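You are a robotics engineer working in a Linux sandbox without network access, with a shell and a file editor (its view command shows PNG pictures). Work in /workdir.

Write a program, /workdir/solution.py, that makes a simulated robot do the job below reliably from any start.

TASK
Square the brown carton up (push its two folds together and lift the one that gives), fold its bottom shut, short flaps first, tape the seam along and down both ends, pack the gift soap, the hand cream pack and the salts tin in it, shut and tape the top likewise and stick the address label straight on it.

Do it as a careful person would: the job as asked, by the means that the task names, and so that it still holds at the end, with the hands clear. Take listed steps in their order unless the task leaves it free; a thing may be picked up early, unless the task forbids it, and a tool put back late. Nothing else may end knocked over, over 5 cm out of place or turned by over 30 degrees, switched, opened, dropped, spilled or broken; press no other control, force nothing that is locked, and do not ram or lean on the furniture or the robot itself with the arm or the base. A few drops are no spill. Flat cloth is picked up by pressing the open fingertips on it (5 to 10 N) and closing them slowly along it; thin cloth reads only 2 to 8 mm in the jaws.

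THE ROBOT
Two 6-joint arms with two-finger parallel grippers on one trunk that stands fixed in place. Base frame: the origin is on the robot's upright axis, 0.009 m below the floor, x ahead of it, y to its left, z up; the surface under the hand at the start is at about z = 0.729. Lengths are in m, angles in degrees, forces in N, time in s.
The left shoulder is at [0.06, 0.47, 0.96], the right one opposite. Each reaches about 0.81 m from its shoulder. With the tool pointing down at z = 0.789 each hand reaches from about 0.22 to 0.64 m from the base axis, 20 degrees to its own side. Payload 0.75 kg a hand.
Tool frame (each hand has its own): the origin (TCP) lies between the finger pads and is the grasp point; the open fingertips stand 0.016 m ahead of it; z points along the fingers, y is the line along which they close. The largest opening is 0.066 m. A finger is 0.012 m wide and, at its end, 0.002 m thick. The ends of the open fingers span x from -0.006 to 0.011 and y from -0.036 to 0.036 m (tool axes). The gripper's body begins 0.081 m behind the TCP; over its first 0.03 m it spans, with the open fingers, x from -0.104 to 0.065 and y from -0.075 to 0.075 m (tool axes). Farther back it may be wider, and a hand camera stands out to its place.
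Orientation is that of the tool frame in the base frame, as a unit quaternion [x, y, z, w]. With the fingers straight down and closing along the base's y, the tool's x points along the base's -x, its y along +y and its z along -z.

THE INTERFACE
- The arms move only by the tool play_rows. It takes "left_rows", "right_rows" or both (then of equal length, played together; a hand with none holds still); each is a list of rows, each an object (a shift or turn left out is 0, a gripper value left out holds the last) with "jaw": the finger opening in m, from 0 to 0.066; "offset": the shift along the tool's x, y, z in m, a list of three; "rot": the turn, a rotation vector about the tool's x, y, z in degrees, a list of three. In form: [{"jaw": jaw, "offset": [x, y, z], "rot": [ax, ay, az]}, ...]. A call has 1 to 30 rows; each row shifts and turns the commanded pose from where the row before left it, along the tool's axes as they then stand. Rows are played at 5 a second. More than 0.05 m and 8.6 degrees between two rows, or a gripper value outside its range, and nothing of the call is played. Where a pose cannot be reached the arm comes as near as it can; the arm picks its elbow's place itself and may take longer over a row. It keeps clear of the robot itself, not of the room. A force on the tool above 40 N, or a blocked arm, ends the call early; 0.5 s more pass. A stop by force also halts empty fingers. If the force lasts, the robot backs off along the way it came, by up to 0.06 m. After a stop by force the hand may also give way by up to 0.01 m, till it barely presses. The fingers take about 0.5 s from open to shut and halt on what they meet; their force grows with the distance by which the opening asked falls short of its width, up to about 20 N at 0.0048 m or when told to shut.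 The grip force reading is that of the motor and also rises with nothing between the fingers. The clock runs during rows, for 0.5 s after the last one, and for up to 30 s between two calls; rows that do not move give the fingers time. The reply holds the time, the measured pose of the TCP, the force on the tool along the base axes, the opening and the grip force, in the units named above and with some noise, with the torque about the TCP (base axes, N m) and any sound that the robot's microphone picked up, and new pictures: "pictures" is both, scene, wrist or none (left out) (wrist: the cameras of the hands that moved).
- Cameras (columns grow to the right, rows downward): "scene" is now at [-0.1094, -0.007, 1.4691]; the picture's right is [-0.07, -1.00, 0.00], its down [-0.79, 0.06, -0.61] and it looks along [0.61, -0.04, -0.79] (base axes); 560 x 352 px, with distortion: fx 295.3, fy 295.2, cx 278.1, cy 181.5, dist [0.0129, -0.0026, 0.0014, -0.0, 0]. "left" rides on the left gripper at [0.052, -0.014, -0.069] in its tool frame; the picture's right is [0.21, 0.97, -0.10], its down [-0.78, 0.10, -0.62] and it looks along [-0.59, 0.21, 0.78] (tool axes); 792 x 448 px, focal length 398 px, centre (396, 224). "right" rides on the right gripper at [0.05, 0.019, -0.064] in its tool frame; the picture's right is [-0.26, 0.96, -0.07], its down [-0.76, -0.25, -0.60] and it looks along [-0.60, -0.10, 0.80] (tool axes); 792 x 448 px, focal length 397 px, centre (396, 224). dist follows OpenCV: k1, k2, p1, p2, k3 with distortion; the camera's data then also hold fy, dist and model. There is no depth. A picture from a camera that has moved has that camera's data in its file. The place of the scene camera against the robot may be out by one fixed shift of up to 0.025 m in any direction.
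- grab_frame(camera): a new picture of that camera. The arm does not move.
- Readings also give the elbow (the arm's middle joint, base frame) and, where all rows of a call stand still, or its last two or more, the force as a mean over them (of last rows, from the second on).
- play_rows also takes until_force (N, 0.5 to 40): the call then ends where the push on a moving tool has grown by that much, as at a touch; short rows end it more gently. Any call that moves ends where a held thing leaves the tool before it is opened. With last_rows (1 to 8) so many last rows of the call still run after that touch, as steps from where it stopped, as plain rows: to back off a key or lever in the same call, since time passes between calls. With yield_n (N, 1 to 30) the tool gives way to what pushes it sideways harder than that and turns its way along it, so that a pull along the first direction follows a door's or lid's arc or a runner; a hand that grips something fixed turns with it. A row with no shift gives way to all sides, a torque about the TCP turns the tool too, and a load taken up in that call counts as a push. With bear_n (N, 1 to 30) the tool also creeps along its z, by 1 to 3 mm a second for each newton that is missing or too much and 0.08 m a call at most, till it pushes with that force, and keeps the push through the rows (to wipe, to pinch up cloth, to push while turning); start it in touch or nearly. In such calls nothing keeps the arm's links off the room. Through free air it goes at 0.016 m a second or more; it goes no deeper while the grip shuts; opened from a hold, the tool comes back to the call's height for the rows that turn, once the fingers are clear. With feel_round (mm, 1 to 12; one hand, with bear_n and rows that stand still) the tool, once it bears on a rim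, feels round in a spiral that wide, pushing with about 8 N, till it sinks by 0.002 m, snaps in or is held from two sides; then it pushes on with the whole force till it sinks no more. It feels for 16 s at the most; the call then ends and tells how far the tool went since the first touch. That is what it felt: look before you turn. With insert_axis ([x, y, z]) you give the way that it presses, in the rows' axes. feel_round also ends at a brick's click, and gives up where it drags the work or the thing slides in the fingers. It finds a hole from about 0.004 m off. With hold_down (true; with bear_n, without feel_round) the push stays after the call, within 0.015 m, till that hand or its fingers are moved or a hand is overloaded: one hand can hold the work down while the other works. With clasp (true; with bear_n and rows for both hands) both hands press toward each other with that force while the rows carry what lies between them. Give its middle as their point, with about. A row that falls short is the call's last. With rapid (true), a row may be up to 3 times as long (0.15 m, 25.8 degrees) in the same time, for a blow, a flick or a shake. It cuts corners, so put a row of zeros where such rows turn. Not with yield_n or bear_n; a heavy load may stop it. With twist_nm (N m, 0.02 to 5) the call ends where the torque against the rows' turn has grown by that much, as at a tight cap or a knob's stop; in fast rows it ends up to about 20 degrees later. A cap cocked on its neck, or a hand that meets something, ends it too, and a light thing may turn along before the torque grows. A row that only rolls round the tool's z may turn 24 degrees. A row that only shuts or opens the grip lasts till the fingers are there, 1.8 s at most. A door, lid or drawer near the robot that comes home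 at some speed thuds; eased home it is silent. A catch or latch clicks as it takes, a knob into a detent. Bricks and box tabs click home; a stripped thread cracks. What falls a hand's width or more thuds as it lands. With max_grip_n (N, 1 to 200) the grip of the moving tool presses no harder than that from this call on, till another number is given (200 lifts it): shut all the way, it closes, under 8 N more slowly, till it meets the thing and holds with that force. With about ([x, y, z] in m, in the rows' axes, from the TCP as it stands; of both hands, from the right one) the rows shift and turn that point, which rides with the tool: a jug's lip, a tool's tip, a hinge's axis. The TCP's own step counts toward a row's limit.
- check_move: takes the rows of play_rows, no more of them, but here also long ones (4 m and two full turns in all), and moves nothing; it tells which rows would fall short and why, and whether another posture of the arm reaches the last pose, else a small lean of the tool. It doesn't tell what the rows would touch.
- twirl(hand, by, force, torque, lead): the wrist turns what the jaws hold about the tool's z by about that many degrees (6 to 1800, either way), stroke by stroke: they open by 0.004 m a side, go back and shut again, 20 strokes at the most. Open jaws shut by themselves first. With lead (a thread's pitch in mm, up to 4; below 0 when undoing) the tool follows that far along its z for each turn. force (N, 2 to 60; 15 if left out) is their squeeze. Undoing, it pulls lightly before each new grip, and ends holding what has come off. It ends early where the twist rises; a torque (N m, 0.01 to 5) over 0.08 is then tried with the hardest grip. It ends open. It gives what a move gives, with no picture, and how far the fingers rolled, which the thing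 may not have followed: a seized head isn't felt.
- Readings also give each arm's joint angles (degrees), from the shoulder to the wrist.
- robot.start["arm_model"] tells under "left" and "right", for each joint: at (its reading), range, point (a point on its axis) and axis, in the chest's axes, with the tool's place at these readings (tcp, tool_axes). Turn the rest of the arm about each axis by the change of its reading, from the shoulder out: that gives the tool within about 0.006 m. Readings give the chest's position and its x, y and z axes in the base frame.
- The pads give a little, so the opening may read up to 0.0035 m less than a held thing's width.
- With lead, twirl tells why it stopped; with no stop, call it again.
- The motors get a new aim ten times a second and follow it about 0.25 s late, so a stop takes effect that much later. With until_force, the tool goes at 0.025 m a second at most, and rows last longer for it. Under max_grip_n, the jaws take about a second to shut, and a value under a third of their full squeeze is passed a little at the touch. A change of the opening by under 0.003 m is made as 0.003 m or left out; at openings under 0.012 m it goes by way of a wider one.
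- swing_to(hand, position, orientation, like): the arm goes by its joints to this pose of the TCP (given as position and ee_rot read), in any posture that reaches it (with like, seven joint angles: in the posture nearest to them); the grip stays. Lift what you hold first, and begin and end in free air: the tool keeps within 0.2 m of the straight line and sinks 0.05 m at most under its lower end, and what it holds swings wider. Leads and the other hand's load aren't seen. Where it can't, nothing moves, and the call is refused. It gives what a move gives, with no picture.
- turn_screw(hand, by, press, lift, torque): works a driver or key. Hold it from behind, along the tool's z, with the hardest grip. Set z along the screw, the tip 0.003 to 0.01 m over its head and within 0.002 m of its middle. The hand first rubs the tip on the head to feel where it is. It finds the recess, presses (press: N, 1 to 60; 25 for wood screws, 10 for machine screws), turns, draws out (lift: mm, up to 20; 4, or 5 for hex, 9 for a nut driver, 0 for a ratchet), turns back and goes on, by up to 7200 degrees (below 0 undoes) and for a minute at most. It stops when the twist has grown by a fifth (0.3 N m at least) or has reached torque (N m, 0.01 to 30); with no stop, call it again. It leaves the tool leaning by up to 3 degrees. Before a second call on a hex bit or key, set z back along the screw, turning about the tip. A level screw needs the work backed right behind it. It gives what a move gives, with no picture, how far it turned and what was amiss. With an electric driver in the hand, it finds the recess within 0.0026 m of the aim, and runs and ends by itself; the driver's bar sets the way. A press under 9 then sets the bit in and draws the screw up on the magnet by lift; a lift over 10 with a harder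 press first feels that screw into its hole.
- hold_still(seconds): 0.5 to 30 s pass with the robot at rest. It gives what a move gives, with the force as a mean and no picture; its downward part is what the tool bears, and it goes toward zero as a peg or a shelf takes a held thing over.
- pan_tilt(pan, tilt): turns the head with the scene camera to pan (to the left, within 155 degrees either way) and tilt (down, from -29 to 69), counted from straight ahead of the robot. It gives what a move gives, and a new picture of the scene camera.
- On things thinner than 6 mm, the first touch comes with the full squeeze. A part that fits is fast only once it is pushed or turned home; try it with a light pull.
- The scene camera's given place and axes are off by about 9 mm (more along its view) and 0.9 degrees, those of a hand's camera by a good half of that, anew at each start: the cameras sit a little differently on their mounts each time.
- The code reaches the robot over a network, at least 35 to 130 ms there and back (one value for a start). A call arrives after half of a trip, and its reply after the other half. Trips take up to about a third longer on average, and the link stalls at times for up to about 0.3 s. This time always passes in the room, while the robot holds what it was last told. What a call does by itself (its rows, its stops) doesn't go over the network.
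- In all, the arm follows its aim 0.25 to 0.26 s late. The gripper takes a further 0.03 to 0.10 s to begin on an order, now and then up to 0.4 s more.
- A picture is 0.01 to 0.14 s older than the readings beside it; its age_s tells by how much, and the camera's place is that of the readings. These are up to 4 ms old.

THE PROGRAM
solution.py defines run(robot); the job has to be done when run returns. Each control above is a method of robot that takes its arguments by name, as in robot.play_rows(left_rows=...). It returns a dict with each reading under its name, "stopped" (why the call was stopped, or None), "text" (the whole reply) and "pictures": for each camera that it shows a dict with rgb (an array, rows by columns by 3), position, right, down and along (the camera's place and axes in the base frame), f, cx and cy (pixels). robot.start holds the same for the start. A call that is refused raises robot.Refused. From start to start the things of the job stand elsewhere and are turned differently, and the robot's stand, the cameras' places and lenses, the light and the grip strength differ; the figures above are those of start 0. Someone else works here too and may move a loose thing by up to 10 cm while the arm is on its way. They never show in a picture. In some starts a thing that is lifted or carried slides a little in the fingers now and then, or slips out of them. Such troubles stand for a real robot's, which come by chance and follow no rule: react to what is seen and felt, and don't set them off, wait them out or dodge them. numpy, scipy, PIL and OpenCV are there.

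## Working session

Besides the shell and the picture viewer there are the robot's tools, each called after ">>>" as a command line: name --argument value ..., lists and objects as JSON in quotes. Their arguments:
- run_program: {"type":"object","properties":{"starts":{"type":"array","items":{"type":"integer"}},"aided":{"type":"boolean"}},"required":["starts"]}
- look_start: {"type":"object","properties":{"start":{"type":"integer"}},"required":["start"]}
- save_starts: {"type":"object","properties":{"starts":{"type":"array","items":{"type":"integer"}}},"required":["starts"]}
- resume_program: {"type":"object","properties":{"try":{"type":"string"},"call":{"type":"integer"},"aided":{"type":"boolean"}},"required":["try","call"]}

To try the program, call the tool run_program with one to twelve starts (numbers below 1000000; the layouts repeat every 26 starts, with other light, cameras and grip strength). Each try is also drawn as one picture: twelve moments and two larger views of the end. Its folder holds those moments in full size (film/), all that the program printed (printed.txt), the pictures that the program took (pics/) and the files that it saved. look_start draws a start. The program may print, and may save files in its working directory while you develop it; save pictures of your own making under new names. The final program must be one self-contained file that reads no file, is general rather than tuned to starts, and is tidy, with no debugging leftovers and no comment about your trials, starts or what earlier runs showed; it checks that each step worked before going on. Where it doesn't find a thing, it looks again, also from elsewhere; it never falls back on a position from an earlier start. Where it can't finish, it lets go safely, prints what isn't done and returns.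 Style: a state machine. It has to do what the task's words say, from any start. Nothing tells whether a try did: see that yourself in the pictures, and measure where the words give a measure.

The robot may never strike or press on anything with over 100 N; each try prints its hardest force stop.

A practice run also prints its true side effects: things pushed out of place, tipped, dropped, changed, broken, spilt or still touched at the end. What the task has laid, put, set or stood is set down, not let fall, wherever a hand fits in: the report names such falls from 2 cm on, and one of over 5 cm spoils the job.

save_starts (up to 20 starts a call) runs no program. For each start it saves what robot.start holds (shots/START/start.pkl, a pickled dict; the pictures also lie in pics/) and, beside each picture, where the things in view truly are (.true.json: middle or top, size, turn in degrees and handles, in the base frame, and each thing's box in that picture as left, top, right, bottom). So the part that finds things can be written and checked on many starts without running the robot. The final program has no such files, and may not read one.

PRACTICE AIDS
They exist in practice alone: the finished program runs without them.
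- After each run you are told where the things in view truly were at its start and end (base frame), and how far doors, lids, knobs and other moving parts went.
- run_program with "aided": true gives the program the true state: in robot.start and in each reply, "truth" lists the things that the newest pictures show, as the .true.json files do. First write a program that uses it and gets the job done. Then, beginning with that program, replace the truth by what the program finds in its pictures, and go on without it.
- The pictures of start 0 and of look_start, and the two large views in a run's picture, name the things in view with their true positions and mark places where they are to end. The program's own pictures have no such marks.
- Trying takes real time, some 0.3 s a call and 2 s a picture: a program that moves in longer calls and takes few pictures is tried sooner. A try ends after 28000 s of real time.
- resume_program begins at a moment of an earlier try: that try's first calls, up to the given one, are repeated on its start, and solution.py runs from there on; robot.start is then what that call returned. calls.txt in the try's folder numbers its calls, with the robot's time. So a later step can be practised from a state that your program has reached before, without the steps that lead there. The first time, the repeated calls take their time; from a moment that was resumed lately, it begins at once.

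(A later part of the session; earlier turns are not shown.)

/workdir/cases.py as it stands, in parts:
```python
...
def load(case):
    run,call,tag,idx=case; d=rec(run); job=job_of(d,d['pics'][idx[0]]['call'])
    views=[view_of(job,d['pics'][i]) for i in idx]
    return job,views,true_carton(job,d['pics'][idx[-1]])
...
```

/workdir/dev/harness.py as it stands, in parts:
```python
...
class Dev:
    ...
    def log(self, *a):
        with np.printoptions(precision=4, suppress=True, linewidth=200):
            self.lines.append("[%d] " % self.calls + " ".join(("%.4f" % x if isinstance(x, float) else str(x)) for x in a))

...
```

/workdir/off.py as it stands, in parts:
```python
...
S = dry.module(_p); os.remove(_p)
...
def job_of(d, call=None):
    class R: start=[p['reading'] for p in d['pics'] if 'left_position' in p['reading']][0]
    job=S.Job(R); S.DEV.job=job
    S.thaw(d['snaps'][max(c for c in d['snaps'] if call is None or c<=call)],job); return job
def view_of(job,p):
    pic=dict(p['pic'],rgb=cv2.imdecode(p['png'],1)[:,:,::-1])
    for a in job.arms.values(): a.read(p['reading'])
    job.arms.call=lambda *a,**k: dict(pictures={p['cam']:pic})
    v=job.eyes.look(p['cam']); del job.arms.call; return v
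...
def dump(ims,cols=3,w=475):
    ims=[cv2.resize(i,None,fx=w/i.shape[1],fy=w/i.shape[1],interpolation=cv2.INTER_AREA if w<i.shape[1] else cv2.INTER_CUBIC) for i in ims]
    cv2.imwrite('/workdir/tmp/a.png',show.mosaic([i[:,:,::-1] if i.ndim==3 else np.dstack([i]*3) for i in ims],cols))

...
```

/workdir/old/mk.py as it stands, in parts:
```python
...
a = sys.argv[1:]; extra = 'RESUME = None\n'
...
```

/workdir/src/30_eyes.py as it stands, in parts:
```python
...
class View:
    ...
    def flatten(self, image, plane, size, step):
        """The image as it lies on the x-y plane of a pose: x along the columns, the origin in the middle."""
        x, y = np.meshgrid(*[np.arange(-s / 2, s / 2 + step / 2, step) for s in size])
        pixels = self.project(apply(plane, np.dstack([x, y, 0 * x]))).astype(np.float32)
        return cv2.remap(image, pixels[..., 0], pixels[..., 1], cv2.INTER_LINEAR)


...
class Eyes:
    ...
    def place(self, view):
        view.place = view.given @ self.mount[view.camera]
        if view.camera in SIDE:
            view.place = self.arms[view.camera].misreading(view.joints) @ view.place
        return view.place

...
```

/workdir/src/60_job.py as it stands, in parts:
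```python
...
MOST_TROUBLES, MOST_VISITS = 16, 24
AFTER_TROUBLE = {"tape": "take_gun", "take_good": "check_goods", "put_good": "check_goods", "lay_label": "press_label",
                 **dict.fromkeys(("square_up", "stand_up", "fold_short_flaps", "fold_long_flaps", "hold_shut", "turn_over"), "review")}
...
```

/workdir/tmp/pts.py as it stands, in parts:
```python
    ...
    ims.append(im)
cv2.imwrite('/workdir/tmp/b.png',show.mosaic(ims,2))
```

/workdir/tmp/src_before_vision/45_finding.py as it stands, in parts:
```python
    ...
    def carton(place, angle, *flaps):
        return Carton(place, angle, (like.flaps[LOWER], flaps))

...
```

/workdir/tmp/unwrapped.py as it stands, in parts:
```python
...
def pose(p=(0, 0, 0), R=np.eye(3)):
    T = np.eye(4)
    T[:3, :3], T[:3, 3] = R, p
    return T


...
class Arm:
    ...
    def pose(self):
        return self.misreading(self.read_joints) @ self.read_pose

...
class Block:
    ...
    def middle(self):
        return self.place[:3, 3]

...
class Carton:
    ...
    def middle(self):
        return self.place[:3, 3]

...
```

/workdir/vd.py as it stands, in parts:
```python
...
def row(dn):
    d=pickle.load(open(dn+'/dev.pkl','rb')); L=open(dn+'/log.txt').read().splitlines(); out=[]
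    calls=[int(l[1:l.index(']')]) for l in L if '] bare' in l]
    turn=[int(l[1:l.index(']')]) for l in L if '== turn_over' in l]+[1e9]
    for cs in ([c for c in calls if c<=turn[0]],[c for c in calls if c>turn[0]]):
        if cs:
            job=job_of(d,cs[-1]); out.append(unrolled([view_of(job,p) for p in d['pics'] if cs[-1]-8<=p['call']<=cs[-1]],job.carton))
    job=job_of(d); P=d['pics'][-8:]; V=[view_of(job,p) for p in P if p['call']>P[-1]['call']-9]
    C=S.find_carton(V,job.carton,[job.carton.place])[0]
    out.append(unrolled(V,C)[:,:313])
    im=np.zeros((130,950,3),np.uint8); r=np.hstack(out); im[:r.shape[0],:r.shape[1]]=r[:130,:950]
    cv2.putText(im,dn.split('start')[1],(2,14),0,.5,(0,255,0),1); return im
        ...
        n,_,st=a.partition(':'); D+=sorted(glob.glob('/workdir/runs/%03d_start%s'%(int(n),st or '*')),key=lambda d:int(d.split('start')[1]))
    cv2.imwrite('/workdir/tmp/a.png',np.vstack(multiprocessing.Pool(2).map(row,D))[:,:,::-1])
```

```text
truly, parts that move: brown carton back bottom flap turns from 90 (shut) to 0 (open) degrees: 0.1 at the start, -4 to 90.3 on the way, 90 at the end; brown carton left bottom flap turns from 90 (shut) to 0 (open) degrees: 0.1 at the start, 0.1 to 144.3 on the way, 89.8 at the end; brown carton front bottom flap turns from 90 (shut) to 0 (open) degrees: -0.1 at the start, -0.1 to 90.3 on the way, 90 at the end; brown carton left wall turns from 90 (shut) to 0 (open) degrees: 2 at the start, 2 to 135 on the way, 87.5 at the end; brown carton back wall turns from 90 (shut) to 0 (open) degrees: 178 at the start, 45 to 178 on the way, 92.5 at the end; brown carton left top flap turns from 90 (shut) to 0 (open) degrees: 0.1 at the start, 0.1 to 125.7 on the way, 89.9 at the end; brown carton back top flap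 turns from 90 (shut) to 0 (open) degrees: 0.1 at the start, -2.4 to 90.3 on the way, 90.2 at the end; brown carton front top flap turns from 90 (shut) to 0 (open) degrees: -0.1 at the start, -0.1 to 90.3 on the way, 90.2 at the end

start 119: the program ran to its end; ended at 1181 s after 777 calls; force stops 0; side effects: none; picture: runs/090_start119/film.png
truly, at the start (base frame, m): brown carton middle [0.483, 0.067, 0.73], turned -94.0 degrees; gift soap middle [0.403, 0.439, 0.748], turned -168.0 degrees; brown carton inside top [0.438, 0.07, 0.807], turned -94.0 degrees; hand cream pack middle [0.458, 0.381, 0.751], turned 23.0 degrees; salts tin middle [0.491, 0.307, 0.755], turned 43.0 degrees; address label middle [0.509, -0.408, 0.812], turned -95.0 degrees; brown carton back bottom flap middle [0.384, -0.077, 0.74], turned to 0.0 degrees (shut 90.0, open 0.0); brown carton back wall middle [0.472, -0.083, 0.74], turned to 178.0 degrees (shut 90.0, open 0.0); brown carton front bottom flap middle [0.394, 0.073, 0.73], turned to 0.0 degrees (shut 90.0, open 0.0); brown carton left bottom flap middle [0.4, 0.108, 0.737], turned to 0.0 degrees (shut 90.0, open 0.0); brown carton back top flap middle [0.561, -0.089, 0.74], turned to 0.0 degrees (shut 90.0, open 0.0); brown carton left wall middle [0.485, 0.102, 0.737], turned to 2.0 degrees (shut 90.0, open 0.0); red tape gun middle [0.516, -0.263, 0.766], turned -5.0 degrees; brown carton front top flap middle [0.571, 0.061, 0.73], turned to 0.0 degrees (shut 90.0, open 0.0); brown carton left top flap middle [0.57, 0.096, 0.737], turned to 0.0 degrees (shut 90.0, open 0.0); order tray middle [0.451, 0.369, 0.734], turned -153.0 degrees
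truly, at the end (base frame, m): brown carton middle [0.408, 0.059, 0.781], turned -24.0 degrees; address label middle [0.378, -0.046, 0.837], turned -116.0 degrees; brown carton left top flap middle [0.313, 0.018, 0.828], turned to 89.6 degrees (shut 90.0, open 0.0); brown carton back top flap middle [0.368, -0.049, 0.834], turned to 86.4 degrees (shut 90.0, open 0.0); brown carton front top flap middle [0.393, 0.024, 0.834], turned to 86.3 degrees (shut 90.0, open 0.0); brown carton back wall middle [0.353, -0.084, 0.781], turned to 92.6 degrees (shut 90.0, open 0.0); order tray middle [0.451, 0.369, 0.734], turned -153.0 degrees; brown carton left wall middle [0.278, 0.032, 0.781], turned to 87.4 degrees (shut 90.0, open 0.0); brown carton right top flap middle [0.447, -0.043, 0.828], turned to 89.6 degrees (shut 90.0, open 0.0); red tape gun middle [0.518, -0.263, 0.766], turned -3.0 degrees; label feeder middle [0.535, -0.411, 0.774], turned -95.0 degrees; tape board middle [0.511, -0.338, 0.733], turned -95.0 degrees; brown carton right wall middle [0.483, -0.057, 0.781], turned to 87.4 degrees (shut 90.0, open 0.0)
truly, parts that move: brown carton back bottom flap turns from 90 (shut) to 0 (open) degrees: 0 at the start, -2.6 to 90.3 on the way, 90 at the end; brown carton back wall turns from 90 (shut) to 0 (open) degrees: 178 at the start, 45 to 178 on the way, 92.6 at the end; brown carton front bottom flap turns from 90 (shut) to 0 (open) degrees: 0 at the start, 0 to 90.3 on the way, 90 at the end; brown carton left bottom flap turns from 90 (shut) to 0 (open) degrees: 0 at the start, 0 to 146.8 on the way, 89.8 at the end; brown carton back top flap turns from 90 (shut) to 0 (open) degrees: 0 at the start, -2.3 to 90.2 on the way, 86.4 at the end; brown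 carton left wall turns from 90 (shut) to 0 (open) degrees: 2 at the start, 2 to 135 on the way, 87.4 at the end; brown carton front top flap turns from 90 (shut) to 0 (open) degrees: 0 at the start, 0 to 89.8 on the way, 86.3 at the end; brown carton left top flap turns from 90 (shut) to 0 (open) degrees: 0 at the start, 0 to 127.5 on the way, 89.6 at the end
take_gun: stopped in row 7 (right hand): the held thing left the tool; the commanded pose is now the measured one

start 120: the program ran to its end; ended at 1195 s after 790 calls; force stops 0; side effects: none; picture: runs/090_start120/film.png
truly, at the start (base frame, m): brown carton middle [0.357, 0.097, 0.722], turned -89.0 degrees; gift soap middle [0.412, 0.348, 0.741], turned 149.0 degrees; brown carton inside top [0.312, 0.096, 0.799], turned -89.0 degrees; hand cream pack middle [0.444, 0.409, 0.742], turned 142.0 degrees; salts tin middle [0.444, 0.482, 0.747], turned 20.0 degrees; address label middle [0.393, -0.422, 0.803], turned -95.0 degrees; order tray middle [0.433, 0.411, 0.726], turned -10.0 degrees; brown carton back wall middle [0.359, -0.053, 0.731], turned to 178.0 degrees (shut 90.0, open 0.0); brown carton back bottom flap middle [0.27, -0.054, 0.731], turned to 0.0 degrees (shut 90.0, open 0.0); brown carton back top flap middle [0.448, -0.052, 0.731], turned to 0.0 degrees (shut 90.0, open 0.0); brown carton front bottom flap middle [0.268, 0.095, 0.722], turned to 0.0 degrees (shut 90.0, open 0.0); brown carton left wall middle [0.356, 0.132, 0.728], turned to 2.0 degrees (shut 90.0, open 0.0); brown carton front top flap middle [0.445, 0.098, 0.722], turned to 0.0 degrees (shut 90.0, open 0.0); brown carton left bottom flap middle [0.271, 0.131, 0.728], turned to 0.0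 degrees (shut 90.0, open 0.0); brown carton left top flap middle [0.441, 0.133, 0.728], turned to 0.0 degrees (shut 90.0, open 0.0); red tape gun middle [0.399, -0.277, 0.757], turned -5.0 degrees
truly, at the end (base frame, m): brown carton middle [0.422, 0.051, 0.773], turned -25.0 degrees; address label middle [0.386, -0.053, 0.825], turned -114.0 degrees; red tape gun middle [0.413, -0.274, 0.757], turned -2.0 degrees; label feeder middle [0.419, -0.424, 0.766], turned -95.0 degrees; tape board middle [0.394, -0.352, 0.724], turned -95.0 degrees; brown carton back top flap middle [0.378, -0.056, 0.823], turned to 90.2 degrees (shut 90.0, open 0.0); brown carton back wall middle [0.362, -0.091, 0.772], turned to 92.6 degrees (shut 90.0, open 0.0); brown carton left top flap middle [0.326, 0.013, 0.819], turned to 89.9 degrees (shut 90.0, open 0.0); brown carton front top flap middle [0.405, 0.016, 0.823], turned to 90.2 degrees (shut 90.0, open 0.0); brown carton right top flap middle [0.458, -0.053, 0.819], turned to 89.9 degrees (shut 90.0, open 0.0); brown carton left wall middle [0.29, 0.028, 0.773], turned to 87.4 degrees (shut 90.0, open 0.0); order tray middle [0.433, 0.411, 0.726], turned -10.0 degrees; brown carton right wall middle [0.493, -0.068, 0.773], turned to 87.4 degrees (shut 90.0, open 0.0); brown carton back bottom flap middle [0.378, -0.056, 0.722], turned to 90.0 degrees (shut 90.0, open 0.0)
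truly, parts that move: brown carton back wall turns from 90 (shut) to 0 (open) degrees: 178 at the start, 45 to 178 on the way, 92.6 at the end; brown carton back bottom flap turns from 90 (shut) to 0 (open) degrees: 0 at the start, -8.7 to 90.3 on the way, 90 at the end; brown carton back top flap turns from 90 (shut) to 0 (open) degrees: 0 at the start, -1.7 to 90.3 on the way, 90.2 at the end; brown carton front bottom flap turns from 90 (shut) to 0 (open) degrees: 0 at the start, 0 to 90.3 on the way, 90 at the end; brown carton left wall turns from 90 (shut) to 0 (open) degrees: 2 at the start, 2 to 135 on the way, 87.4 at the end; brown carton front top flap turns from 90 (shut) to 0 (open) degrees: 0 at the start, 0 to 90.3 on the way, 90.2 at the end; brown carton left bottom flap turns from 90 (shut) to 0 (open) degrees: 0 at the start, 0 to 146.2 on the way, 89.8 at the end; brown carton left top flap turns from 90 (shut) to 0 (open) degrees: 0 at the start, 0 to 127.3 on the way, 89.9 at the end
return_gun: right hand out of reach, approached as far as the arm can
put_good: stopped in row 8 (left hand): the held thing left the tool; the commanded pose is now the measured one
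return_gun: right hand out of reach, approached as far as the arm can

start 121: the program ran to its end; ended at 1168 s after 764 calls; force stops 0; side effects: none; picture: runs/090_start121/film.png
truly, at the start (base frame, m): brown carton middle [0.394, 0.109, 0.719], turned -108.0 degrees; gift soap middle [0.443, 0.329, 0.737], turned 29.0 degrees; brown carton inside top [0.351, 0.123, 0.796], turned -108.0 degrees; hand cream pack middle [0.361, 0.372, 0.74], turned -129.0 degrees; salts tin middle [0.319, 0.411, 0.743], turned -9.0 degrees; address label middle [0.469, -0.399, 0.801], turned -87.0 degrees; brown carton back bottom flap middle [0.264, -0.007, 0.728], turned to 0.0 degrees (shut 90.0, open 0.0); brown carton back wall middle [0.349, -0.034, 0.728], turned to 178.0 degrees (shut 90.0, open 0.0); order tray middle [0.389, 0.38, 0.723], turned 55.0 degrees; brown carton front bottom flap middle [0.309, 0.136, 0.719], turned to 0.0 degrees (shut 90.0, open 0.0); brown carton back top flap middle [0.433, -0.06, 0.728], turned to 0.0 degrees (shut 90.0, open 0.0); brown carton left bottom flap middle [0.324, 0.168, 0.726], turned to 0.0 degrees (shut 90.0, open 0.0); brown carton left wall middle [0.405, 0.143, 0.726], turned to 2.0 degrees (shut 90.0, open 0.0); brown carton front top flap middle [0.479, 0.083, 0.719], turned to 0.0 degrees (shut 90.0, open 0.0); brown carton left top flap middle [0.486, 0.117, 0.726], turned to 0.0 degrees (shut 90.0, open 0.0); red tape gun middle [0.455, -0.255, 0.754], turned 3.0 degrees
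truly, at the end (base frame, m): brown carton middle [0.424, 0.053, 0.77], turned -25.0 degrees; address label middle [0.391, -0.051, 0.822], turned -114.0 degrees; brown carton left top flap middle [0.328, 0.015, 0.817], turned to 89.9 degrees (shut 90.0, open 0.0); brown carton front top flap middle [0.408, 0.018, 0.82], turned to 90.2 degrees (shut 90.0, open 0.0); red tape gun middle [0.452, -0.25, 0.754], turned 4.0 degrees; brown carton back top flap middle [0.38, -0.054, 0.82], turned to 90.2 degrees (shut 90.0, open 0.0); order tray middle [0.389, 0.38, 0.723], turned 55.0 degrees; brown carton back wall middle [0.364, -0.089, 0.77], turned to 92.6 degrees (shut 90.0, open 0.0); brown carton left wall middle [0.293, 0.03, 0.77], turned to 87.4 degrees (shut 90.0, open 0.0); label feeder middle [0.495, -0.398, 0.763], turned -87.0 degrees; tape board middle [0.46, -0.33, 0.721], turned -87.0 degrees; brown carton right top flap middle [0.46, -0.051, 0.817], turned to 89.9 degrees (shut 90.0, open 0.0); brown carton right wall middle [0.495, -0.066, 0.77], turned to 87.4 degrees (shut 90.0, open 0.0)
truly, parts that move: brown carton back bottom flap turns from 90 (shut) to 0 (open) degrees: 0 at the start, -4.9 to 90.3 on the way, 90 at the end; brown carton back wall turns from 90 (shut) to 0 (open) degrees: 178 at the start, 45 to 178 on the way, 92.6 at the end; brown carton front bottom flap turns from 90 (shut) to 0 (open) degrees: 0 at the start, -0.1 to 90.3 on the way, 90 at the end; brown carton back top flap turns from 90 (shut) to 0 (open) degrees: 0 at the start, -1.5 to 90.3 on the way, 90.2 at the end; brown carton left bottom flap turns from 90 (shut) to 0 (open) degrees: 0 at the start, 0 to 144.4 on the way, 89.8 at the end; brown carton left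 wall turns from 90 (shut) to 0 (open) degrees: 2 at the start, 2 to 135 on the way, 87.4 at the end; brown carton front top flap turns from 90 (shut) to 0 (open) degrees: 0 at the start, 0 to 90.3 on the way, 90.2 at the end; brown carton left top flap turns from 90 (shut) to 0 (open) degrees: 0 at the start, 0 to 127.4 on the way, 89.9 at the end

start 122: the program ran to its end; ended at 1103 s after 748 calls; force stops 0; side effects: none; picture: runs/090_start122/film.png
truly, at the start (base frame, m): brown carton middle [0.473, 0.049, 0.727], turned -93.0 degrees; gift soap middle [0.486, 0.284, 0.745], turned -14.0 degrees; brown carton inside top [0.428, 0.052, 0.804], turned -93.0 degrees; hand cream pack middle [0.493, 0.354, 0.748], turned -11.0 degrees; salts tin middle [0.466, 0.421, 0.752], turned -122.0 degrees; address label middle [0.488, -0.442, 0.809], turned -94.0 degrees; brown carton back bottom flap middle [0.375, -0.095, 0.736], turned to 0.0 degrees (shut 90.0, open 0.0); brown carton back wall middle [0.464, -0.1, 0.736], turned to 178.0 degrees (shut 90.0, open 0.0); order tray middle [0.489, 0.344, 0.732], turned -1.0 degrees; brown carton front bottom flap middle [0.384, 0.055, 0.727], turned to 0.0 degrees (shut 90.0, open 0.0); brown carton left bottom flap middle [0.39, 0.09, 0.734], turned to 0.0 degrees (shut 90.0, open 0.0); brown carton back top flap middle [0.552, -0.105, 0.736], turned to 0.0 degrees (shut 90.0, open 0.0); red tape gun middle [0.491, -0.296, 0.762], turned -4.0 degrees; brown carton left wall middle [0.475, 0.085, 0.734], turned to 2.0 degrees (shut 90.0, open 0.0); brown carton front top flap middle [0.561, 0.044, 0.727], turned to 0.0 degrees (shut 90.0, open 0.0); brown carton left top flap middle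 [0.56, 0.08, 0.734], turned to 0.0 degrees (shut 90.0, open 0.0)
truly, at the end (base frame, m): brown carton middle [0.432, 0.052, 0.778], turned -25.0 degrees; address label middle [0.4, -0.051, 0.83], turned -114.0 degrees; brown carton back top flap middle [0.389, -0.055, 0.828], turned to 90.2 degrees (shut 90.0, open 0.0); brown carton back wall middle [0.372, -0.09, 0.778], turned to 92.5 degrees (shut 90.0, open 0.0); brown carton left top flap middle [0.336, 0.014, 0.825], turned to 89.9 degrees (shut 90.0, open 0.0); red tape gun middle [0.49, -0.298, 0.762], turned -2.0 degrees; brown carton front top flap middle [0.416, 0.018, 0.828], turned to 90.2 degrees (shut 90.0, open 0.0); brown carton right top flap middle [0.468, -0.051, 0.825], turned to 89.9 degrees (shut 90.0, open 0.0); tape board middle [0.487, -0.372, 0.729], turned -94.0 degrees; brown carton left wall middle [0.301, 0.029, 0.778], turned to 87.5 degrees (shut 90.0, open 0.0); label feeder middle [0.514, -0.444, 0.771], turned -94.0 degrees; order tray middle [0.489, 0.344, 0.732], turned -1.0 degrees; brown carton right wall middle [0.503, -0.066, 0.778], turned to 87.5 degrees (shut 90.0, open 0.0); brown carton back bottom flap middle [0.389, -0.055, 0.727], turned to 90.0 degrees (shut 90.0, open 0.0)
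truly, parts that move: brown carton back bottom flap turns from 90 (shut) to 0 (open) degrees: 0 at the start, -5.9 to 90.3 on the way, 90 at the end; brown carton back wall turns from 90 (shut) to 0 (open) degrees: 178 at the start, 45 to 178 on the way, 92.5 at the end; brown carton front bottom flap turns from 90 (shut) to 0 (open) degrees: 0 at the start, 0 to 90.3 on the way, 90 at the end; brown carton left bottom flap turns from 90 (shut) to 0 (open) degrees: 0 at the start, 0 to 145.3 on the way, 89.8 at the end; brown carton back top flap turns from 90 (shut) to 0 (open) degrees: 0 at the start, -2.9 to 90.3 on the way, 90.2 at the end; brown carton left wall turns from 90 (shut) to 0 (open) degrees: 2 at the start, 2 to 135 on the way, 87.5 at the end; brown carton front top flap turns from 90 (shut) to 0 (open) degrees: 0 at the start, 0 to 90.3 on the way, 90.2 at the end; brown carton left top flap turns from 90 (shut) to 0 (open) degrees: 0 at the start, 0 to 124.3 on the way, 89.9 at the end

start 123: the program ran to its end; ended at 1252 s after 780 calls; force stops 0; side effects: none; picture: runs/090_start123/film.png
truly, at the start (base frame, m): brown carton middle [0.35, 0.069, 0.729], turned -87.0 degrees; gift soap middle [0.318, 0.418, 0.749], turned 69.0 degrees; brown carton inside top [0.306, 0.067, 0.806], turned -87.0 degrees; hand cream pack middle [0.412, 0.371, 0.75], turned 53.0 degrees; salts tin middle [0.483, 0.356, 0.754], turned -176.0 degrees; address label middle [0.461, -0.416, 0.811], turned -81.0 degrees; brown carton back wall middle [0.359, -0.08, 0.738], turned to 178.0 degrees (shut 90.0, open 0.0); brown carton back bottom flap middle [0.271, -0.086, 0.738], turned to 0.0 degrees (shut 90.0, open 0.0); brown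 carton back top flap middle [0.448, -0.075, 0.738], turned to 0.0 degrees (shut 90.0, open 0.0); order tray middle [0.399, 0.384, 0.733], turned -110.0 degrees; brown carton front bottom flap middle [0.261, 0.064, 0.729], turned to 0.0 degrees (shut 90.0, open 0.0); brown carton left wall middle [0.348, 0.104, 0.736], turned to 2.0 degrees (shut 90.0, open 0.0); brown carton front top flap middle [0.439, 0.075, 0.729], turned to 0.0 degrees (shut 90.0, open 0.0); brown carton left bottom flap middle [0.263, 0.099, 0.736], turned to 0.0 degrees (shut 90.0, open 0.0); brown carton left top flap middle [0.433, 0.109, 0.736], turned to 0.0 degrees (shut 90.0, open 0.0); red tape gun middle [0.431, -0.274, 0.764], turned 9.0 degrees
truly, at the end (base frame, m): brown carton middle [0.422, 0.059, 0.78], turned -27.0 degrees; address label middle [0.384, -0.039, 0.832], turned -116.0 degrees; red tape gun middle [0.436, -0.276, 0.764], turned 12.0 degrees; brown carton left top flap middle [0.325, 0.023, 0.827], turned to 89.9 degrees (shut 90.0, open 0.0); brown carton back top flap middle [0.376, -0.047, 0.83], turned to 90.2 degrees (shut 90.0, open 0.0); brown carton front top flap middle [0.404, 0.025, 0.83], turned to 90.2 degrees (shut 90.0, open 0.0); order tray middle [0.399, 0.384, 0.733], turned -110.0 degrees; brown carton back wall middle [0.359, -0.081, 0.78], turned to 92.6 degrees (shut 90.0, open 0.0); tape board middle [0.445, -0.348, 0.731], turned -81.0 degrees; label feeder middle [0.487, -0.412, 0.773], turned -81.0 degrees; brown carton left wall middle [0.29, 0.039, 0.78], turned to 87.4 degrees (shut 90.0, open 0.0); brown carton right top flap middle [0.455, -0.045, 0.827], turned to 89.9 degrees (shut 90.0, open 0.0); brown carton right wall middle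 [0.49, -0.061, 0.78], turned to 87.4 degrees (shut 90.0, open 0.0); carton leaflet middle [0.671, 0.348, 0.86], turned -86.0 degrees
truly, parts that move: brown carton back wall turns from 90 (shut) to 0 (open) degrees: 178 at the start, 45 to 178 on the way, 92.6 at the end; brown carton back bottom flap turns from 90 (shut) to 0 (open) degrees: 0 at the start, -3.4 to 90.3 on the way, 90 at the end; brown carton back top flap turns from 90 (shut) to 0 (open) degrees: 0 at the start, -3.8 to 90.3 on the way, 90.2 at the end; brown carton front bottom flap turns from 90 (shut) to 0 (open) degrees: 0 at the start, 0 to 90.3 on the way, 90 at the end; brown carton left wall turns from 90 (shut) to 0 (open) degrees: 2 at the start, 2 to 135 on the way, 87.4 at the end; brown carton front top flap turns from 90 (shut) to 0 (open) degrees: 0 at the start, 0 to 90.3 on the way, 90.2 at the end; brown carton left bottom flap turns from 90 (shut) to 0 (open) degrees: 0 at the start, 0 to 144.1 on the way, 89.8 at the end; brown carton left top flap turns from 90 (shut) to 0 (open) degrees: 0 at the start, 0 to 126.5 on the way, 89.9 at the end
survey: the hand cream pack is not to be seen
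take_good: the fingers have not closed on the gift soap

start 124: the program ran to its end; ended at 1166 s after 774 calls; force stops 0; side effects: none; picture: runs/090_start124/film.png
truly, at the start (base frame, m): brown carton middle [0.414, 0.068, 0.715], turned -76.0 degrees; gift soap middle [0.548, 0.294, 0.734], turned -82.0 degrees; brown carton inside top [0.371, 0.057, 0.792], turned -76.0 degrees; hand cream pack middle [0.461, 0.318, 0.734], turned -78.0 degrees; salts tin middle [0.387, 0.282, 0.74], turned -113.0 degrees; address label middle [0.481, -0.449, 0.796], turned -87.0 degrees; order tray middle [0.463, 0.302, 0.719], turned 93.0 degrees; brown carton left wall middle [0.406, 0.102, 0.721], turned to 2.0 degrees (shut 90.0, open 0.0); brown carton left top flap middle [0.488, 0.122, 0.721], turned to 0.0 degrees (shut 90.0, open 0.0); brown carton back bottom flap middle [0.363, -0.099, 0.724], turned to 0.0 degrees (shut 90.0, open 0.0); brown carton front bottom flap middle [0.328, 0.047, 0.715], turned to 0.0 degrees (shut 90.0, open 0.0); brown carton left bottom flap middle [0.323, 0.082, 0.721], turned to 0.0 degrees (shut 90.0, open 0.0); brown carton front top flap middle [0.5, 0.089, 0.715], turned to 0.0 degrees (shut 90.0, open 0.0); brown carton back wall middle [0.449, -0.078, 0.724], turned to 178.0 degrees (shut 90.0, open 0.0); carton leaflet middle [0.735, 0.32, 0.846], turned -91.0 degrees; brown carton back top flap middle [0.536, -0.057, 0.724], turned to 0.0 degrees (shut 90.0, open 0.0)
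truly, at the end (base frame, m): brown carton middle [0.42, 0.057, 0.766], turned -25.0 degrees; address label middle [0.385, -0.044, 0.818], turned -114.0 degrees; brown carton left top flap middle [0.324, 0.019, 0.812], turned to 89.9 degrees (shut 90.0, open 0.0); brown carton back top flap middle [0.377, -0.05, 0.816], turned to 90.2 degrees (shut 90.0, open 0.0); red tape gun middle [0.469, -0.304, 0.75], turned 4.0 degrees; brown carton front top flap middle [0.404, 0.023, 0.816], turned to 90.2 degrees (shut 90.0, open 0.0); brown carton back wall middle [0.361, -0.085, 0.765], turned to 92.6 degrees (shut 90.0, open 0.0); order tray middle [0.463, 0.302, 0.719], turned 93.0 degrees; brown carton left wall middle [0.289, 0.034, 0.766], turned to 87.4 degrees (shut 90.0, open 0.0); tape board middle [0.472, -0.379, 0.717], turned -87.0 degrees; brown carton right top flap middle [0.456, -0.046, 0.812], turned to 89.9 degrees (shut 90.0, open 0.0); label feeder middle [0.507, -0.448, 0.759], turned -87.0 degrees; brown carton right wall middle [0.491, -0.061, 0.766], turned to 87.4 degrees (shut 90.0, open 0.0); brown carton back bottom flap middle [0.377, -0.05, 0.715], turned to 90.0 degrees (shut 90.0, open 0.0)
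truly, parts that move: brown carton left wall turns from 90 (shut) to 0 (open) degrees: 2 at the start, 2 to 135 on the way, 87.4 at the end; brown carton left top flap turns from 90 (shut) to 0 (open) degrees: 0 at the start, 0 to 128.3 on the way, 89.9 at the end; brown carton back bottom flap turns from 90 (shut) to 0 (open) degrees: 0 at the start, -4.9 to 90.3 on the way, 90 at the end; brown carton front bottom flap turns from 90 (shut) to 0 (open) degrees: 0 at the start, 0 to 90.3 on the way, 90 at the end; brown carton left bottom flap turns from 90 (shut) to 0 (open) degrees: 0 at the start, 0 to 146.7 on the way, 89.8 at the end; brown carton front top flap turns from 90 (shut) to 0 (open) degrees: 0 at the start, 0 to 90.3 on the way, 90.2 at the end; brown carton back wall turns from 90 (shut) to 0 (open) degrees: 178 at the start, 45 to 178 on the way, 92.6 at the end; brown carton back top flap turns from 90 (shut) to 0 (open) degrees: 0 at the start, -1.9 to 90.3 on the way, 90.2 at the end

start 125: the program ran to its end; ended at 1094 s after 754 calls; force stops 0; side effects: none; picture: runs/090_start125/film.png
truly, at the start (base frame, m): brown carton middle [0.431, 0.084, 0.729], turned -79.0 degrees; gift soap middle [0.329, 0.329, 0.748], turned -111.0 degrees; brown carton inside top [0.387, 0.075, 0.806], turned -79.0 degrees; hand cream pack middle [0.407, 0.341, 0.749], turned 88.0 degrees; salts tin middle [0.465, 0.329, 0.755], turned 169.0 degrees; address label middle [0.463, -0.415, 0.811], turned -91.0 degrees; order tray middle [0.405, 0.326, 0.733], turned -88.0 degrees; brown carton back bottom flap middle [0.371, -0.08, 0.738], turned to 0.0 degrees (shut 90.0, open 0.0); brown carton front bottom flap middle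 [0.343, 0.067, 0.729], turned to 0.0 degrees (shut 90.0, open 0.0); carton leaflet middle [0.703, 0.339, 0.86], turned -88.0 degrees; brown carton left bottom flap middle [0.341, 0.102, 0.736], turned to 0.0 degrees (shut 90.0, open 0.0); brown carton back wall middle [0.458, -0.064, 0.738], turned to 178.0 degrees (shut 90.0, open 0.0); brown carton left top flap middle [0.508, 0.134, 0.736], turned to 0.0 degrees (shut 90.0, open 0.0); brown carton left wall middle [0.424, 0.118, 0.736], turned to 2.0 degrees (shut 90.0, open 0.0); brown carton front top flap middle [0.518, 0.1, 0.729], turned to 0.0 degrees (shut 90.0, open 0.0); brown carton back top flap middle [0.546, -0.047, 0.738], turned to 0.0 degrees (shut 90.0, open 0.0)
truly, at the end (base frame, m): brown carton middle [0.421, 0.053, 0.78], turned -25.0 degrees; address label middle [0.385, -0.043, 0.832], turned -114.0 degrees; brown carton back top flap middle [0.379, -0.054, 0.83], turned to 90.2 degrees (shut 90.0, open 0.0); red tape gun middle [0.464, -0.268, 0.764], turned 2.0 degrees; order tray middle [0.405, 0.326, 0.733], turned -88.0 degrees; brown carton left top flap middle [0.326, 0.014, 0.827], turned to 89.9 degrees (shut 90.0, open 0.0); brown carton back wall middle [0.363, -0.089, 0.78], turned to 92.6 degrees (shut 90.0, open 0.0); brown carton front top flap middle [0.405, 0.018, 0.83], turned to 90.2 degrees (shut 90.0, open 0.0); label feeder middle [0.489, -0.416, 0.773], turned -91.0 degrees; tape board middle [0.46, -0.345, 0.731], turned -91.0 degrees; brown carton left wall middle [0.29, 0.028, 0.78], turned to 87.4 degrees (shut 90.0, open 0.0); brown carton right top flap middle [0.458, -0.05, 0.827], turned to 89.9 degrees (shut 90.0, open 0.0); brown carton right wall middle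 [0.494, -0.065, 0.78], turned to 87.4 degrees (shut 90.0, open 0.0)
truly, parts that move: brown carton back bottom flap turns from 90 (shut) to 0 (open) degrees: 0 at the start, -6.4 to 90.3 on the way, 90 at the end; brown carton front bottom flap turns from 90 (shut) to 0 (open) degrees: 0 at the start, -0.3 to 90.3 on the way, 90 at the end; brown carton left bottom flap turns from 90 (shut) to 0 (open) degrees: 0 at the start, 0 to 146.5 on the way, 89.8 at the end; brown carton back wall turns from 90 (shut) to 0 (open) degrees: 178 at the start, 45.2 to 178 on the way, 92.6 at the end; brown carton left top flap turns from 90 (shut) to 0 (open) degrees: 0 at the start, 0 to 125.9 on the way, 89.9 at the end; brown carton left wall turns from 90 (shut) to 0 (open) degrees: 2 at the start, 2 to 134.8 on the way, 87.4 at the end; brown carton front top flap turns from 90 (shut) to 0 (open) degrees: 0 at the start, 0 to 90.3 on the way, 90.2 at the end; brown carton back top flap turns from 90 (shut) to 0 (open) degrees: 0 at the start, -1.2 to 90.3 on the way, 90.2 at the end

start 126: the program ran to its end; ended at 1098 s after 748 calls; force stops 0; side effects: none; picture: runs/090_start126/film.png
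truly, at the start (base frame, m): brown carton middle [0.456, 0.044, 0.714], turned -83.0 degrees; gift soap middle [0.354, 0.282, 0.734], turned -12.0 degrees; brown carton inside top [0.412, 0.039, 0.791], turned -83.0 degrees; hand cream pack middle [0.42, 0.352, 0.734], turned 159.0 degrees; salts tin middle [0.426, 0.411, 0.741], turned -12.0 degrees; address label middle [0.484, -0.452, 0.796], turned -85.0 degrees; brown carton back bottom flap middle [0.387, -0.116, 0.723], turned to 0.0 degrees (shut 90.0, open 0.0); order tray middle [0.41, 0.34, 0.718], turned -27.0 degrees; brown carton front bottom flap middle [0.368, 0.033, 0.714], turned to 0.0 degrees (shut 90.0, open 0.0); brown carton left bottom flap middle [0.367, 0.068, 0.721], turned to 0.0 degrees (shut 90.0, open 0.0); brown carton back wall middle [0.476, -0.104, 0.723], turned to 178.0 degrees (shut 90.0, open 0.0); brown carton left wall middle [0.452, 0.079, 0.721], turned to 2.0 degrees (shut 90.0, open 0.0); carton leaflet middle [0.68, 0.347, 0.845], turned -87.0 degrees; red tape gun middle [0.465, -0.308, 0.749], turned 5.0 degrees; brown carton back top flap middle [0.564, -0.093, 0.723], turned to 0.0 degrees (shut 90.0, open 0.0); brown carton left top flap middle [0.536, 0.09, 0.721], turned to 0.0 degrees (shut 90.0, open 0.0)
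truly, at the end (base frame, m): brown carton middle [0.415, 0.058, 0.765], turned -24.0 degrees; address label middle [0.382, -0.044, 0.817], turned -114.0 degrees; brown carton back top flap middle [0.374, -0.051, 0.815], turned to 90.2 degrees (shut 90.0, open 0.0); red tape gun middle [0.467, -0.312, 0.749], turned 7.0 degrees; brown carton back wall middle [0.359, -0.085, 0.765], turned to 92.6 degrees (shut 90.0, open 0.0); order tray middle [0.41, 0.34, 0.718], turned -27.0 degrees; brown carton left top flap middle [0.32, 0.017, 0.812], turned to 89.9 degrees (shut 90.0, open 0.0); brown carton front top flap middle [0.399, 0.023, 0.815], turned to 90.2 degrees (shut 90.0, open 0.0); tape board middle [0.473, -0.383, 0.716], turned -85.0 degrees; brown carton right top flap middle [0.454, -0.045, 0.812], turned to 89.9 degrees (shut 90.0, open 0.0); brown carton left wall middle [0.284, 0.031, 0.765], turned to 87.4 degrees (shut 90.0, open 0.0); label feeder middle [0.51, -0.45, 0.758], turned -85.0 degrees; brown carton right wall middle [0.489, -0.059, 0.765], turned to 87.4 degrees (shut 90.0, open 0.0); brown carton back bottom flap middle [0.374, -0.051, 0.714], turned to 90.0 degrees (shut 90.0, open 0.0); carton leaflet middle [0.68, 0.347, 0.845], turned -87.0 degrees
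truly, parts that move: brown carton back bottom flap turns from 90 (shut) to 0 (open) degrees: 0 at the start, -4.8 to 90.3 on the way, 90 at the end; brown carton front bottom flap turns from 90 (shut) to 0 (open) degrees: 0 at the start, 0 to 90.3 on the way, 90 at the end; brown carton left bottom flap turns from 90 (shut) to 0 (open) degrees: 0 at the start, 0 to 145 on the way, 89.8 at the end; brown carton back wall turns from 90 (shut) to 0 (open) degrees: 178 at the start, 45 to 178 on the way, 92.6 at the end; brown carton left wall turns from 90 (shut) to 0 (open) degrees: 2 at the start, 2 to 135 on the way, 87.4 at the end; brown carton back top flap turns from 90 (shut) to 0 (open) degrees: 0 at the start, -1.7 to 90.3 on the way, 90.2 at the end; brown carton left top flap turns from 90 (shut) to 0 (open) degrees: 0 at the start, 0 to 126 on the way, 89.9 at the end; brown carton front top flap turns from 90 (shut) to 0 (open) degrees: 0 at the start, 0 to 90.3 on the way, 90.2 at the end

start 127: the program ran to its end; ended at 1272 s after 807 calls; force stops 0; side effects: none; picture: runs/090_start127/film.png
truly, at the start (base frame, m): brown carton middle [0.406, 0.01, 0.716], turned -101.0 degrees; gift soap middle [0.476, 0.282, 0.736], turned 121.0 degrees; brown carton inside top [0.362, 0.019, 0.793], turned -101.0 degrees; hand cream pack middle [0.399, 0.272, 0.737], turned -55.0 degrees; salts tin middle [0.318, 0.258, 0.74], turned -94.0 degrees; address label middle [0.353, -0.46, 0.798], turned -99.0 degrees; brown carton back wall middle [0.377, -0.137, 0.725], turned to 178.0 degrees (shut 90.0, open 0.0); brown carton back bottom flap middle [0.29, -0.12, 0.725], turned to 0.0 degrees (shut 90.0, open 0.0); brown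 carton front bottom flap middle [0.319, 0.027, 0.716], turned to 0.0 degrees (shut 90.0, open 0.0); brown carton back top flap middle [0.465, -0.154, 0.725], turned to 0.0 degrees (shut 90.0, open 0.0); order tray middle [0.401, 0.272, 0.72], turned 83.0 degrees; brown carton left wall middle [0.413, 0.045, 0.723], turned to 2.0 degrees (shut 90.0, open 0.0); brown carton left bottom flap middle [0.33, 0.061, 0.723], turned to 0.0 degrees (shut 90.0, open 0.0); brown carton front top flap middle [0.493, -0.007, 0.716], turned to 0.0 degrees (shut 90.0, open 0.0); brown carton left top flap middle [0.496, 0.029, 0.723], turned to 0.0 degrees (shut 90.0, open 0.0); red tape gun middle [0.368, -0.315, 0.751], turned -9.0 degrees
truly, at the end (base frame, m): brown carton middle [0.423, 0.061, 0.767], turned -25.0 degrees; address label middle [0.386, -0.04, 0.819], turned -114.0 degrees; red tape gun middle [0.369, -0.314, 0.751], turned -9.0 degrees; label feeder middle [0.379, -0.464, 0.76], turned -99.0 degrees; tape board middle [0.359, -0.39, 0.718], turned -99.0 degrees; order tray middle [0.401, 0.272, 0.72], turned 83.0 degrees; brown carton back top flap middle [0.38, -0.046, 0.817], turned to 90.2 degrees (shut 90.0, open 0.0); brown carton back wall middle [0.363, -0.08, 0.767], turned to 92.6 degrees (shut 90.0, open 0.0); brown carton left top flap middle [0.328, 0.024, 0.814], turned to 89.9 degrees (shut 90.0, open 0.0); brown carton front top flap middle [0.407, 0.027, 0.817], turned to 90.2 degrees (shut 90.0, open 0.0); brown carton right top flap middle [0.459, -0.042, 0.814], turned to 89.9 degrees (shut 90.0, open 0.0); brown carton left wall middle [0.292, 0.038, 0.767], turned to 87.4 degrees (shut 90.0, open 0.0); brown carton right wall middle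 [0.494, -0.058, 0.767], turned to 87.4 degrees (shut 90.0, open 0.0); brown carton back bottom flap middle [0.38, -0.046, 0.716], turned to 90.0 degrees (shut 90.0, open 0.0)
truly, parts that move: brown carton back wall turns from 90 (shut) to 0 (open) degrees: 178 at the start, 45 to 178 on the way, 92.6 at the end; brown carton back bottom flap turns from 90 (shut) to 0 (open) degrees: 0 at the start, -7.2 to 90.3 on the way, 90 at the end; brown carton front bottom flap turns from 90 (shut) to 0 (open) degrees: 0 at the start, 0 to 90.3 on the way, 90 at the end; brown carton back top flap turns from 90 (shut) to 0 (open) degrees: 0 at the start, -1.8 to 90.3 on the way, 90.2 at the end; brown carton left wall turns from 90 (shut) to 0 (open) degrees: 2 at the start, 2 to 135 on the way, 87.4 at the end; brown carton left bottom flap turns from 90 (shut) to 0 (open) degrees: 0 at the start, 0 to 146.7 on the way, 89.8 at the end; brown carton front top flap turns from 90 (shut) to 0 (open) degrees: 0 at the start, 0 to 90.3 on the way, 90.2 at the end; brown carton left top flap turns from 90 (shut) to 0 (open) degrees: 0 at the start, 0 to 128.4 on the way, 89.9 at the end
return_gun: right hand out of reach, approached as far as the arm can
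return_gun: right hand out of reach, approached as far as the arm can
```

```bash
cd /workdir && cat > ev <<'E'
#!/bin/bash
# ev RUN: troubles, sounds, repeated states of a logging run; tapes+label montage -> tmp/a.png, goods -> tmp/b.png
cd /workdir; for d in runs/0$1_start*; do echo "${d##*start}: $(cat $d/printed.txt | cut -c1-90 | tr '\n' ';' | cut -c1-300) $(grep -h 'heard\|REFUSED' $d/log.txt | grep -v 'snap$' | cut -c1-70 | tr '\n' ';' | cut -c1-200) $(grep -o "== [a-z_]*" $d/log.txt | sort | uniq -c | awk '$1>2 && $3!~/good$|room/ || $1>3 {printf $3":"$1" "}')"; done
./py - $1 <<'P'
from off import *
import glob
ims=[]
for dn in sorted(glob.glob('runs/0%s_start*'%sys.argv[1])):
    d=pickle.load(open(dn+'/dev.pkl','rb')); P=[p for p in d['pics'] if p['tag']=='check_goods' and p['cam']=='left' and p['pic']['position'][1]<0.2]
    if not P: continue
    p=P[-1]; job=job_of(d,p['call']); v=view_of(job,p)
    ims.append(v.flatten(v.rgb,S.pose((*job.carton.middle[:2],job.table+0.04),job.carton.place[:3,:3]),(0.3,0.21),0.0015)[::-1].copy())
    cv2.putText(ims[-1],dn.split('start')[1],(2,14),0,.5,(0,255,0),1)
dump(ims,6,180); os.rename('tmp/a.png','tmp/b.png')
P
./py vd.py $1
E
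chmod +x ev; ./ev 90
```

```text
116:   
117: return_gun: the right arm cannot reach [ 0.377 -0.374  0.866];return_gun: the right arm cannot reach [ 0.377 -0.374  0.851];return_gun: the right arm cannot reach [ 0.376 -0.374  0.851];return_gun: the right arm cannot reach [ 0.376 -0.374  0.836];return_gun: the right arm cannot reach [ 0.376 -0.37 [2480] REFUSED swing_to it found no way there; nothing moved;[2487] REFUSED swing_to it found no way there; nothing moved; check_tape:16 return_gun:24 take_gun:17 tape:17 
118:   
119: take_gun: stopped in row 7 (right hand): the held thing left the tool; the commanded pose ;  take_gun:4 
120: return_gun: right hand out of reach, approached as far as the arm can;put_good: stopped in row 8 (left hand): the held thing left the tool; the commanded pose i;return_gun: right hand out of reach, approached as far as the arm can; [418] heard thud; put_good:4 return_gun:4 take_good:4 
121:   
122:   
123: survey: the hand cream pack is not to be seen;take_good: the fingers have not closed on the gift soap;  take_good:4 
124:   take_good:4 
125:   
126:   
127: return_gun: right hand out of reach, approached as far as the arm can;return_gun: right hand out of reach, approached as far as the arm can;  return_gun:4 take_gun:3 
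```

```bash
cd /workdir && ls && wc -l src/*.py && ls tmp | head -30
```

```text
__pycache__
cases.py
clear.py
dev
df
dq.py
dry.py
ed.py
ev
lg
mk.py
mos.py
off.py
old
pics
py
rec.py
replay.py
runs
shots
show.py
sm.py
solution.py
sq.py
src
start0
t1.py
t2.py
t3.py
t4.py
t5.py
t6.py
t7.py
tf.py
tmp
trk.py
tw.py
tw2.py
vd.py
wrapl.py
   113 src/10_geometry.py
   274 src/20_arms.py
   220 src/30_eyes.py
   117 src/35_fitting.py
    85 src/40_things.py
   190 src/45_finding.py
   933 src/60_job.py
  1932 total
__pycache__
a.png
after.py
b.png
ba.py
before.py
cal1.py
cal2.py
cal3.py
cal4.py
dev.pkl
fit.py
g1.py
grid.png
grip.png
hover.pkl
k.py
k2.py
k3.py
k4.py
k5.py
k6.py
k7.py
k8.py
k9.py
log.txt
pk.py
pk2.py
pk3.py
pk4.py
```

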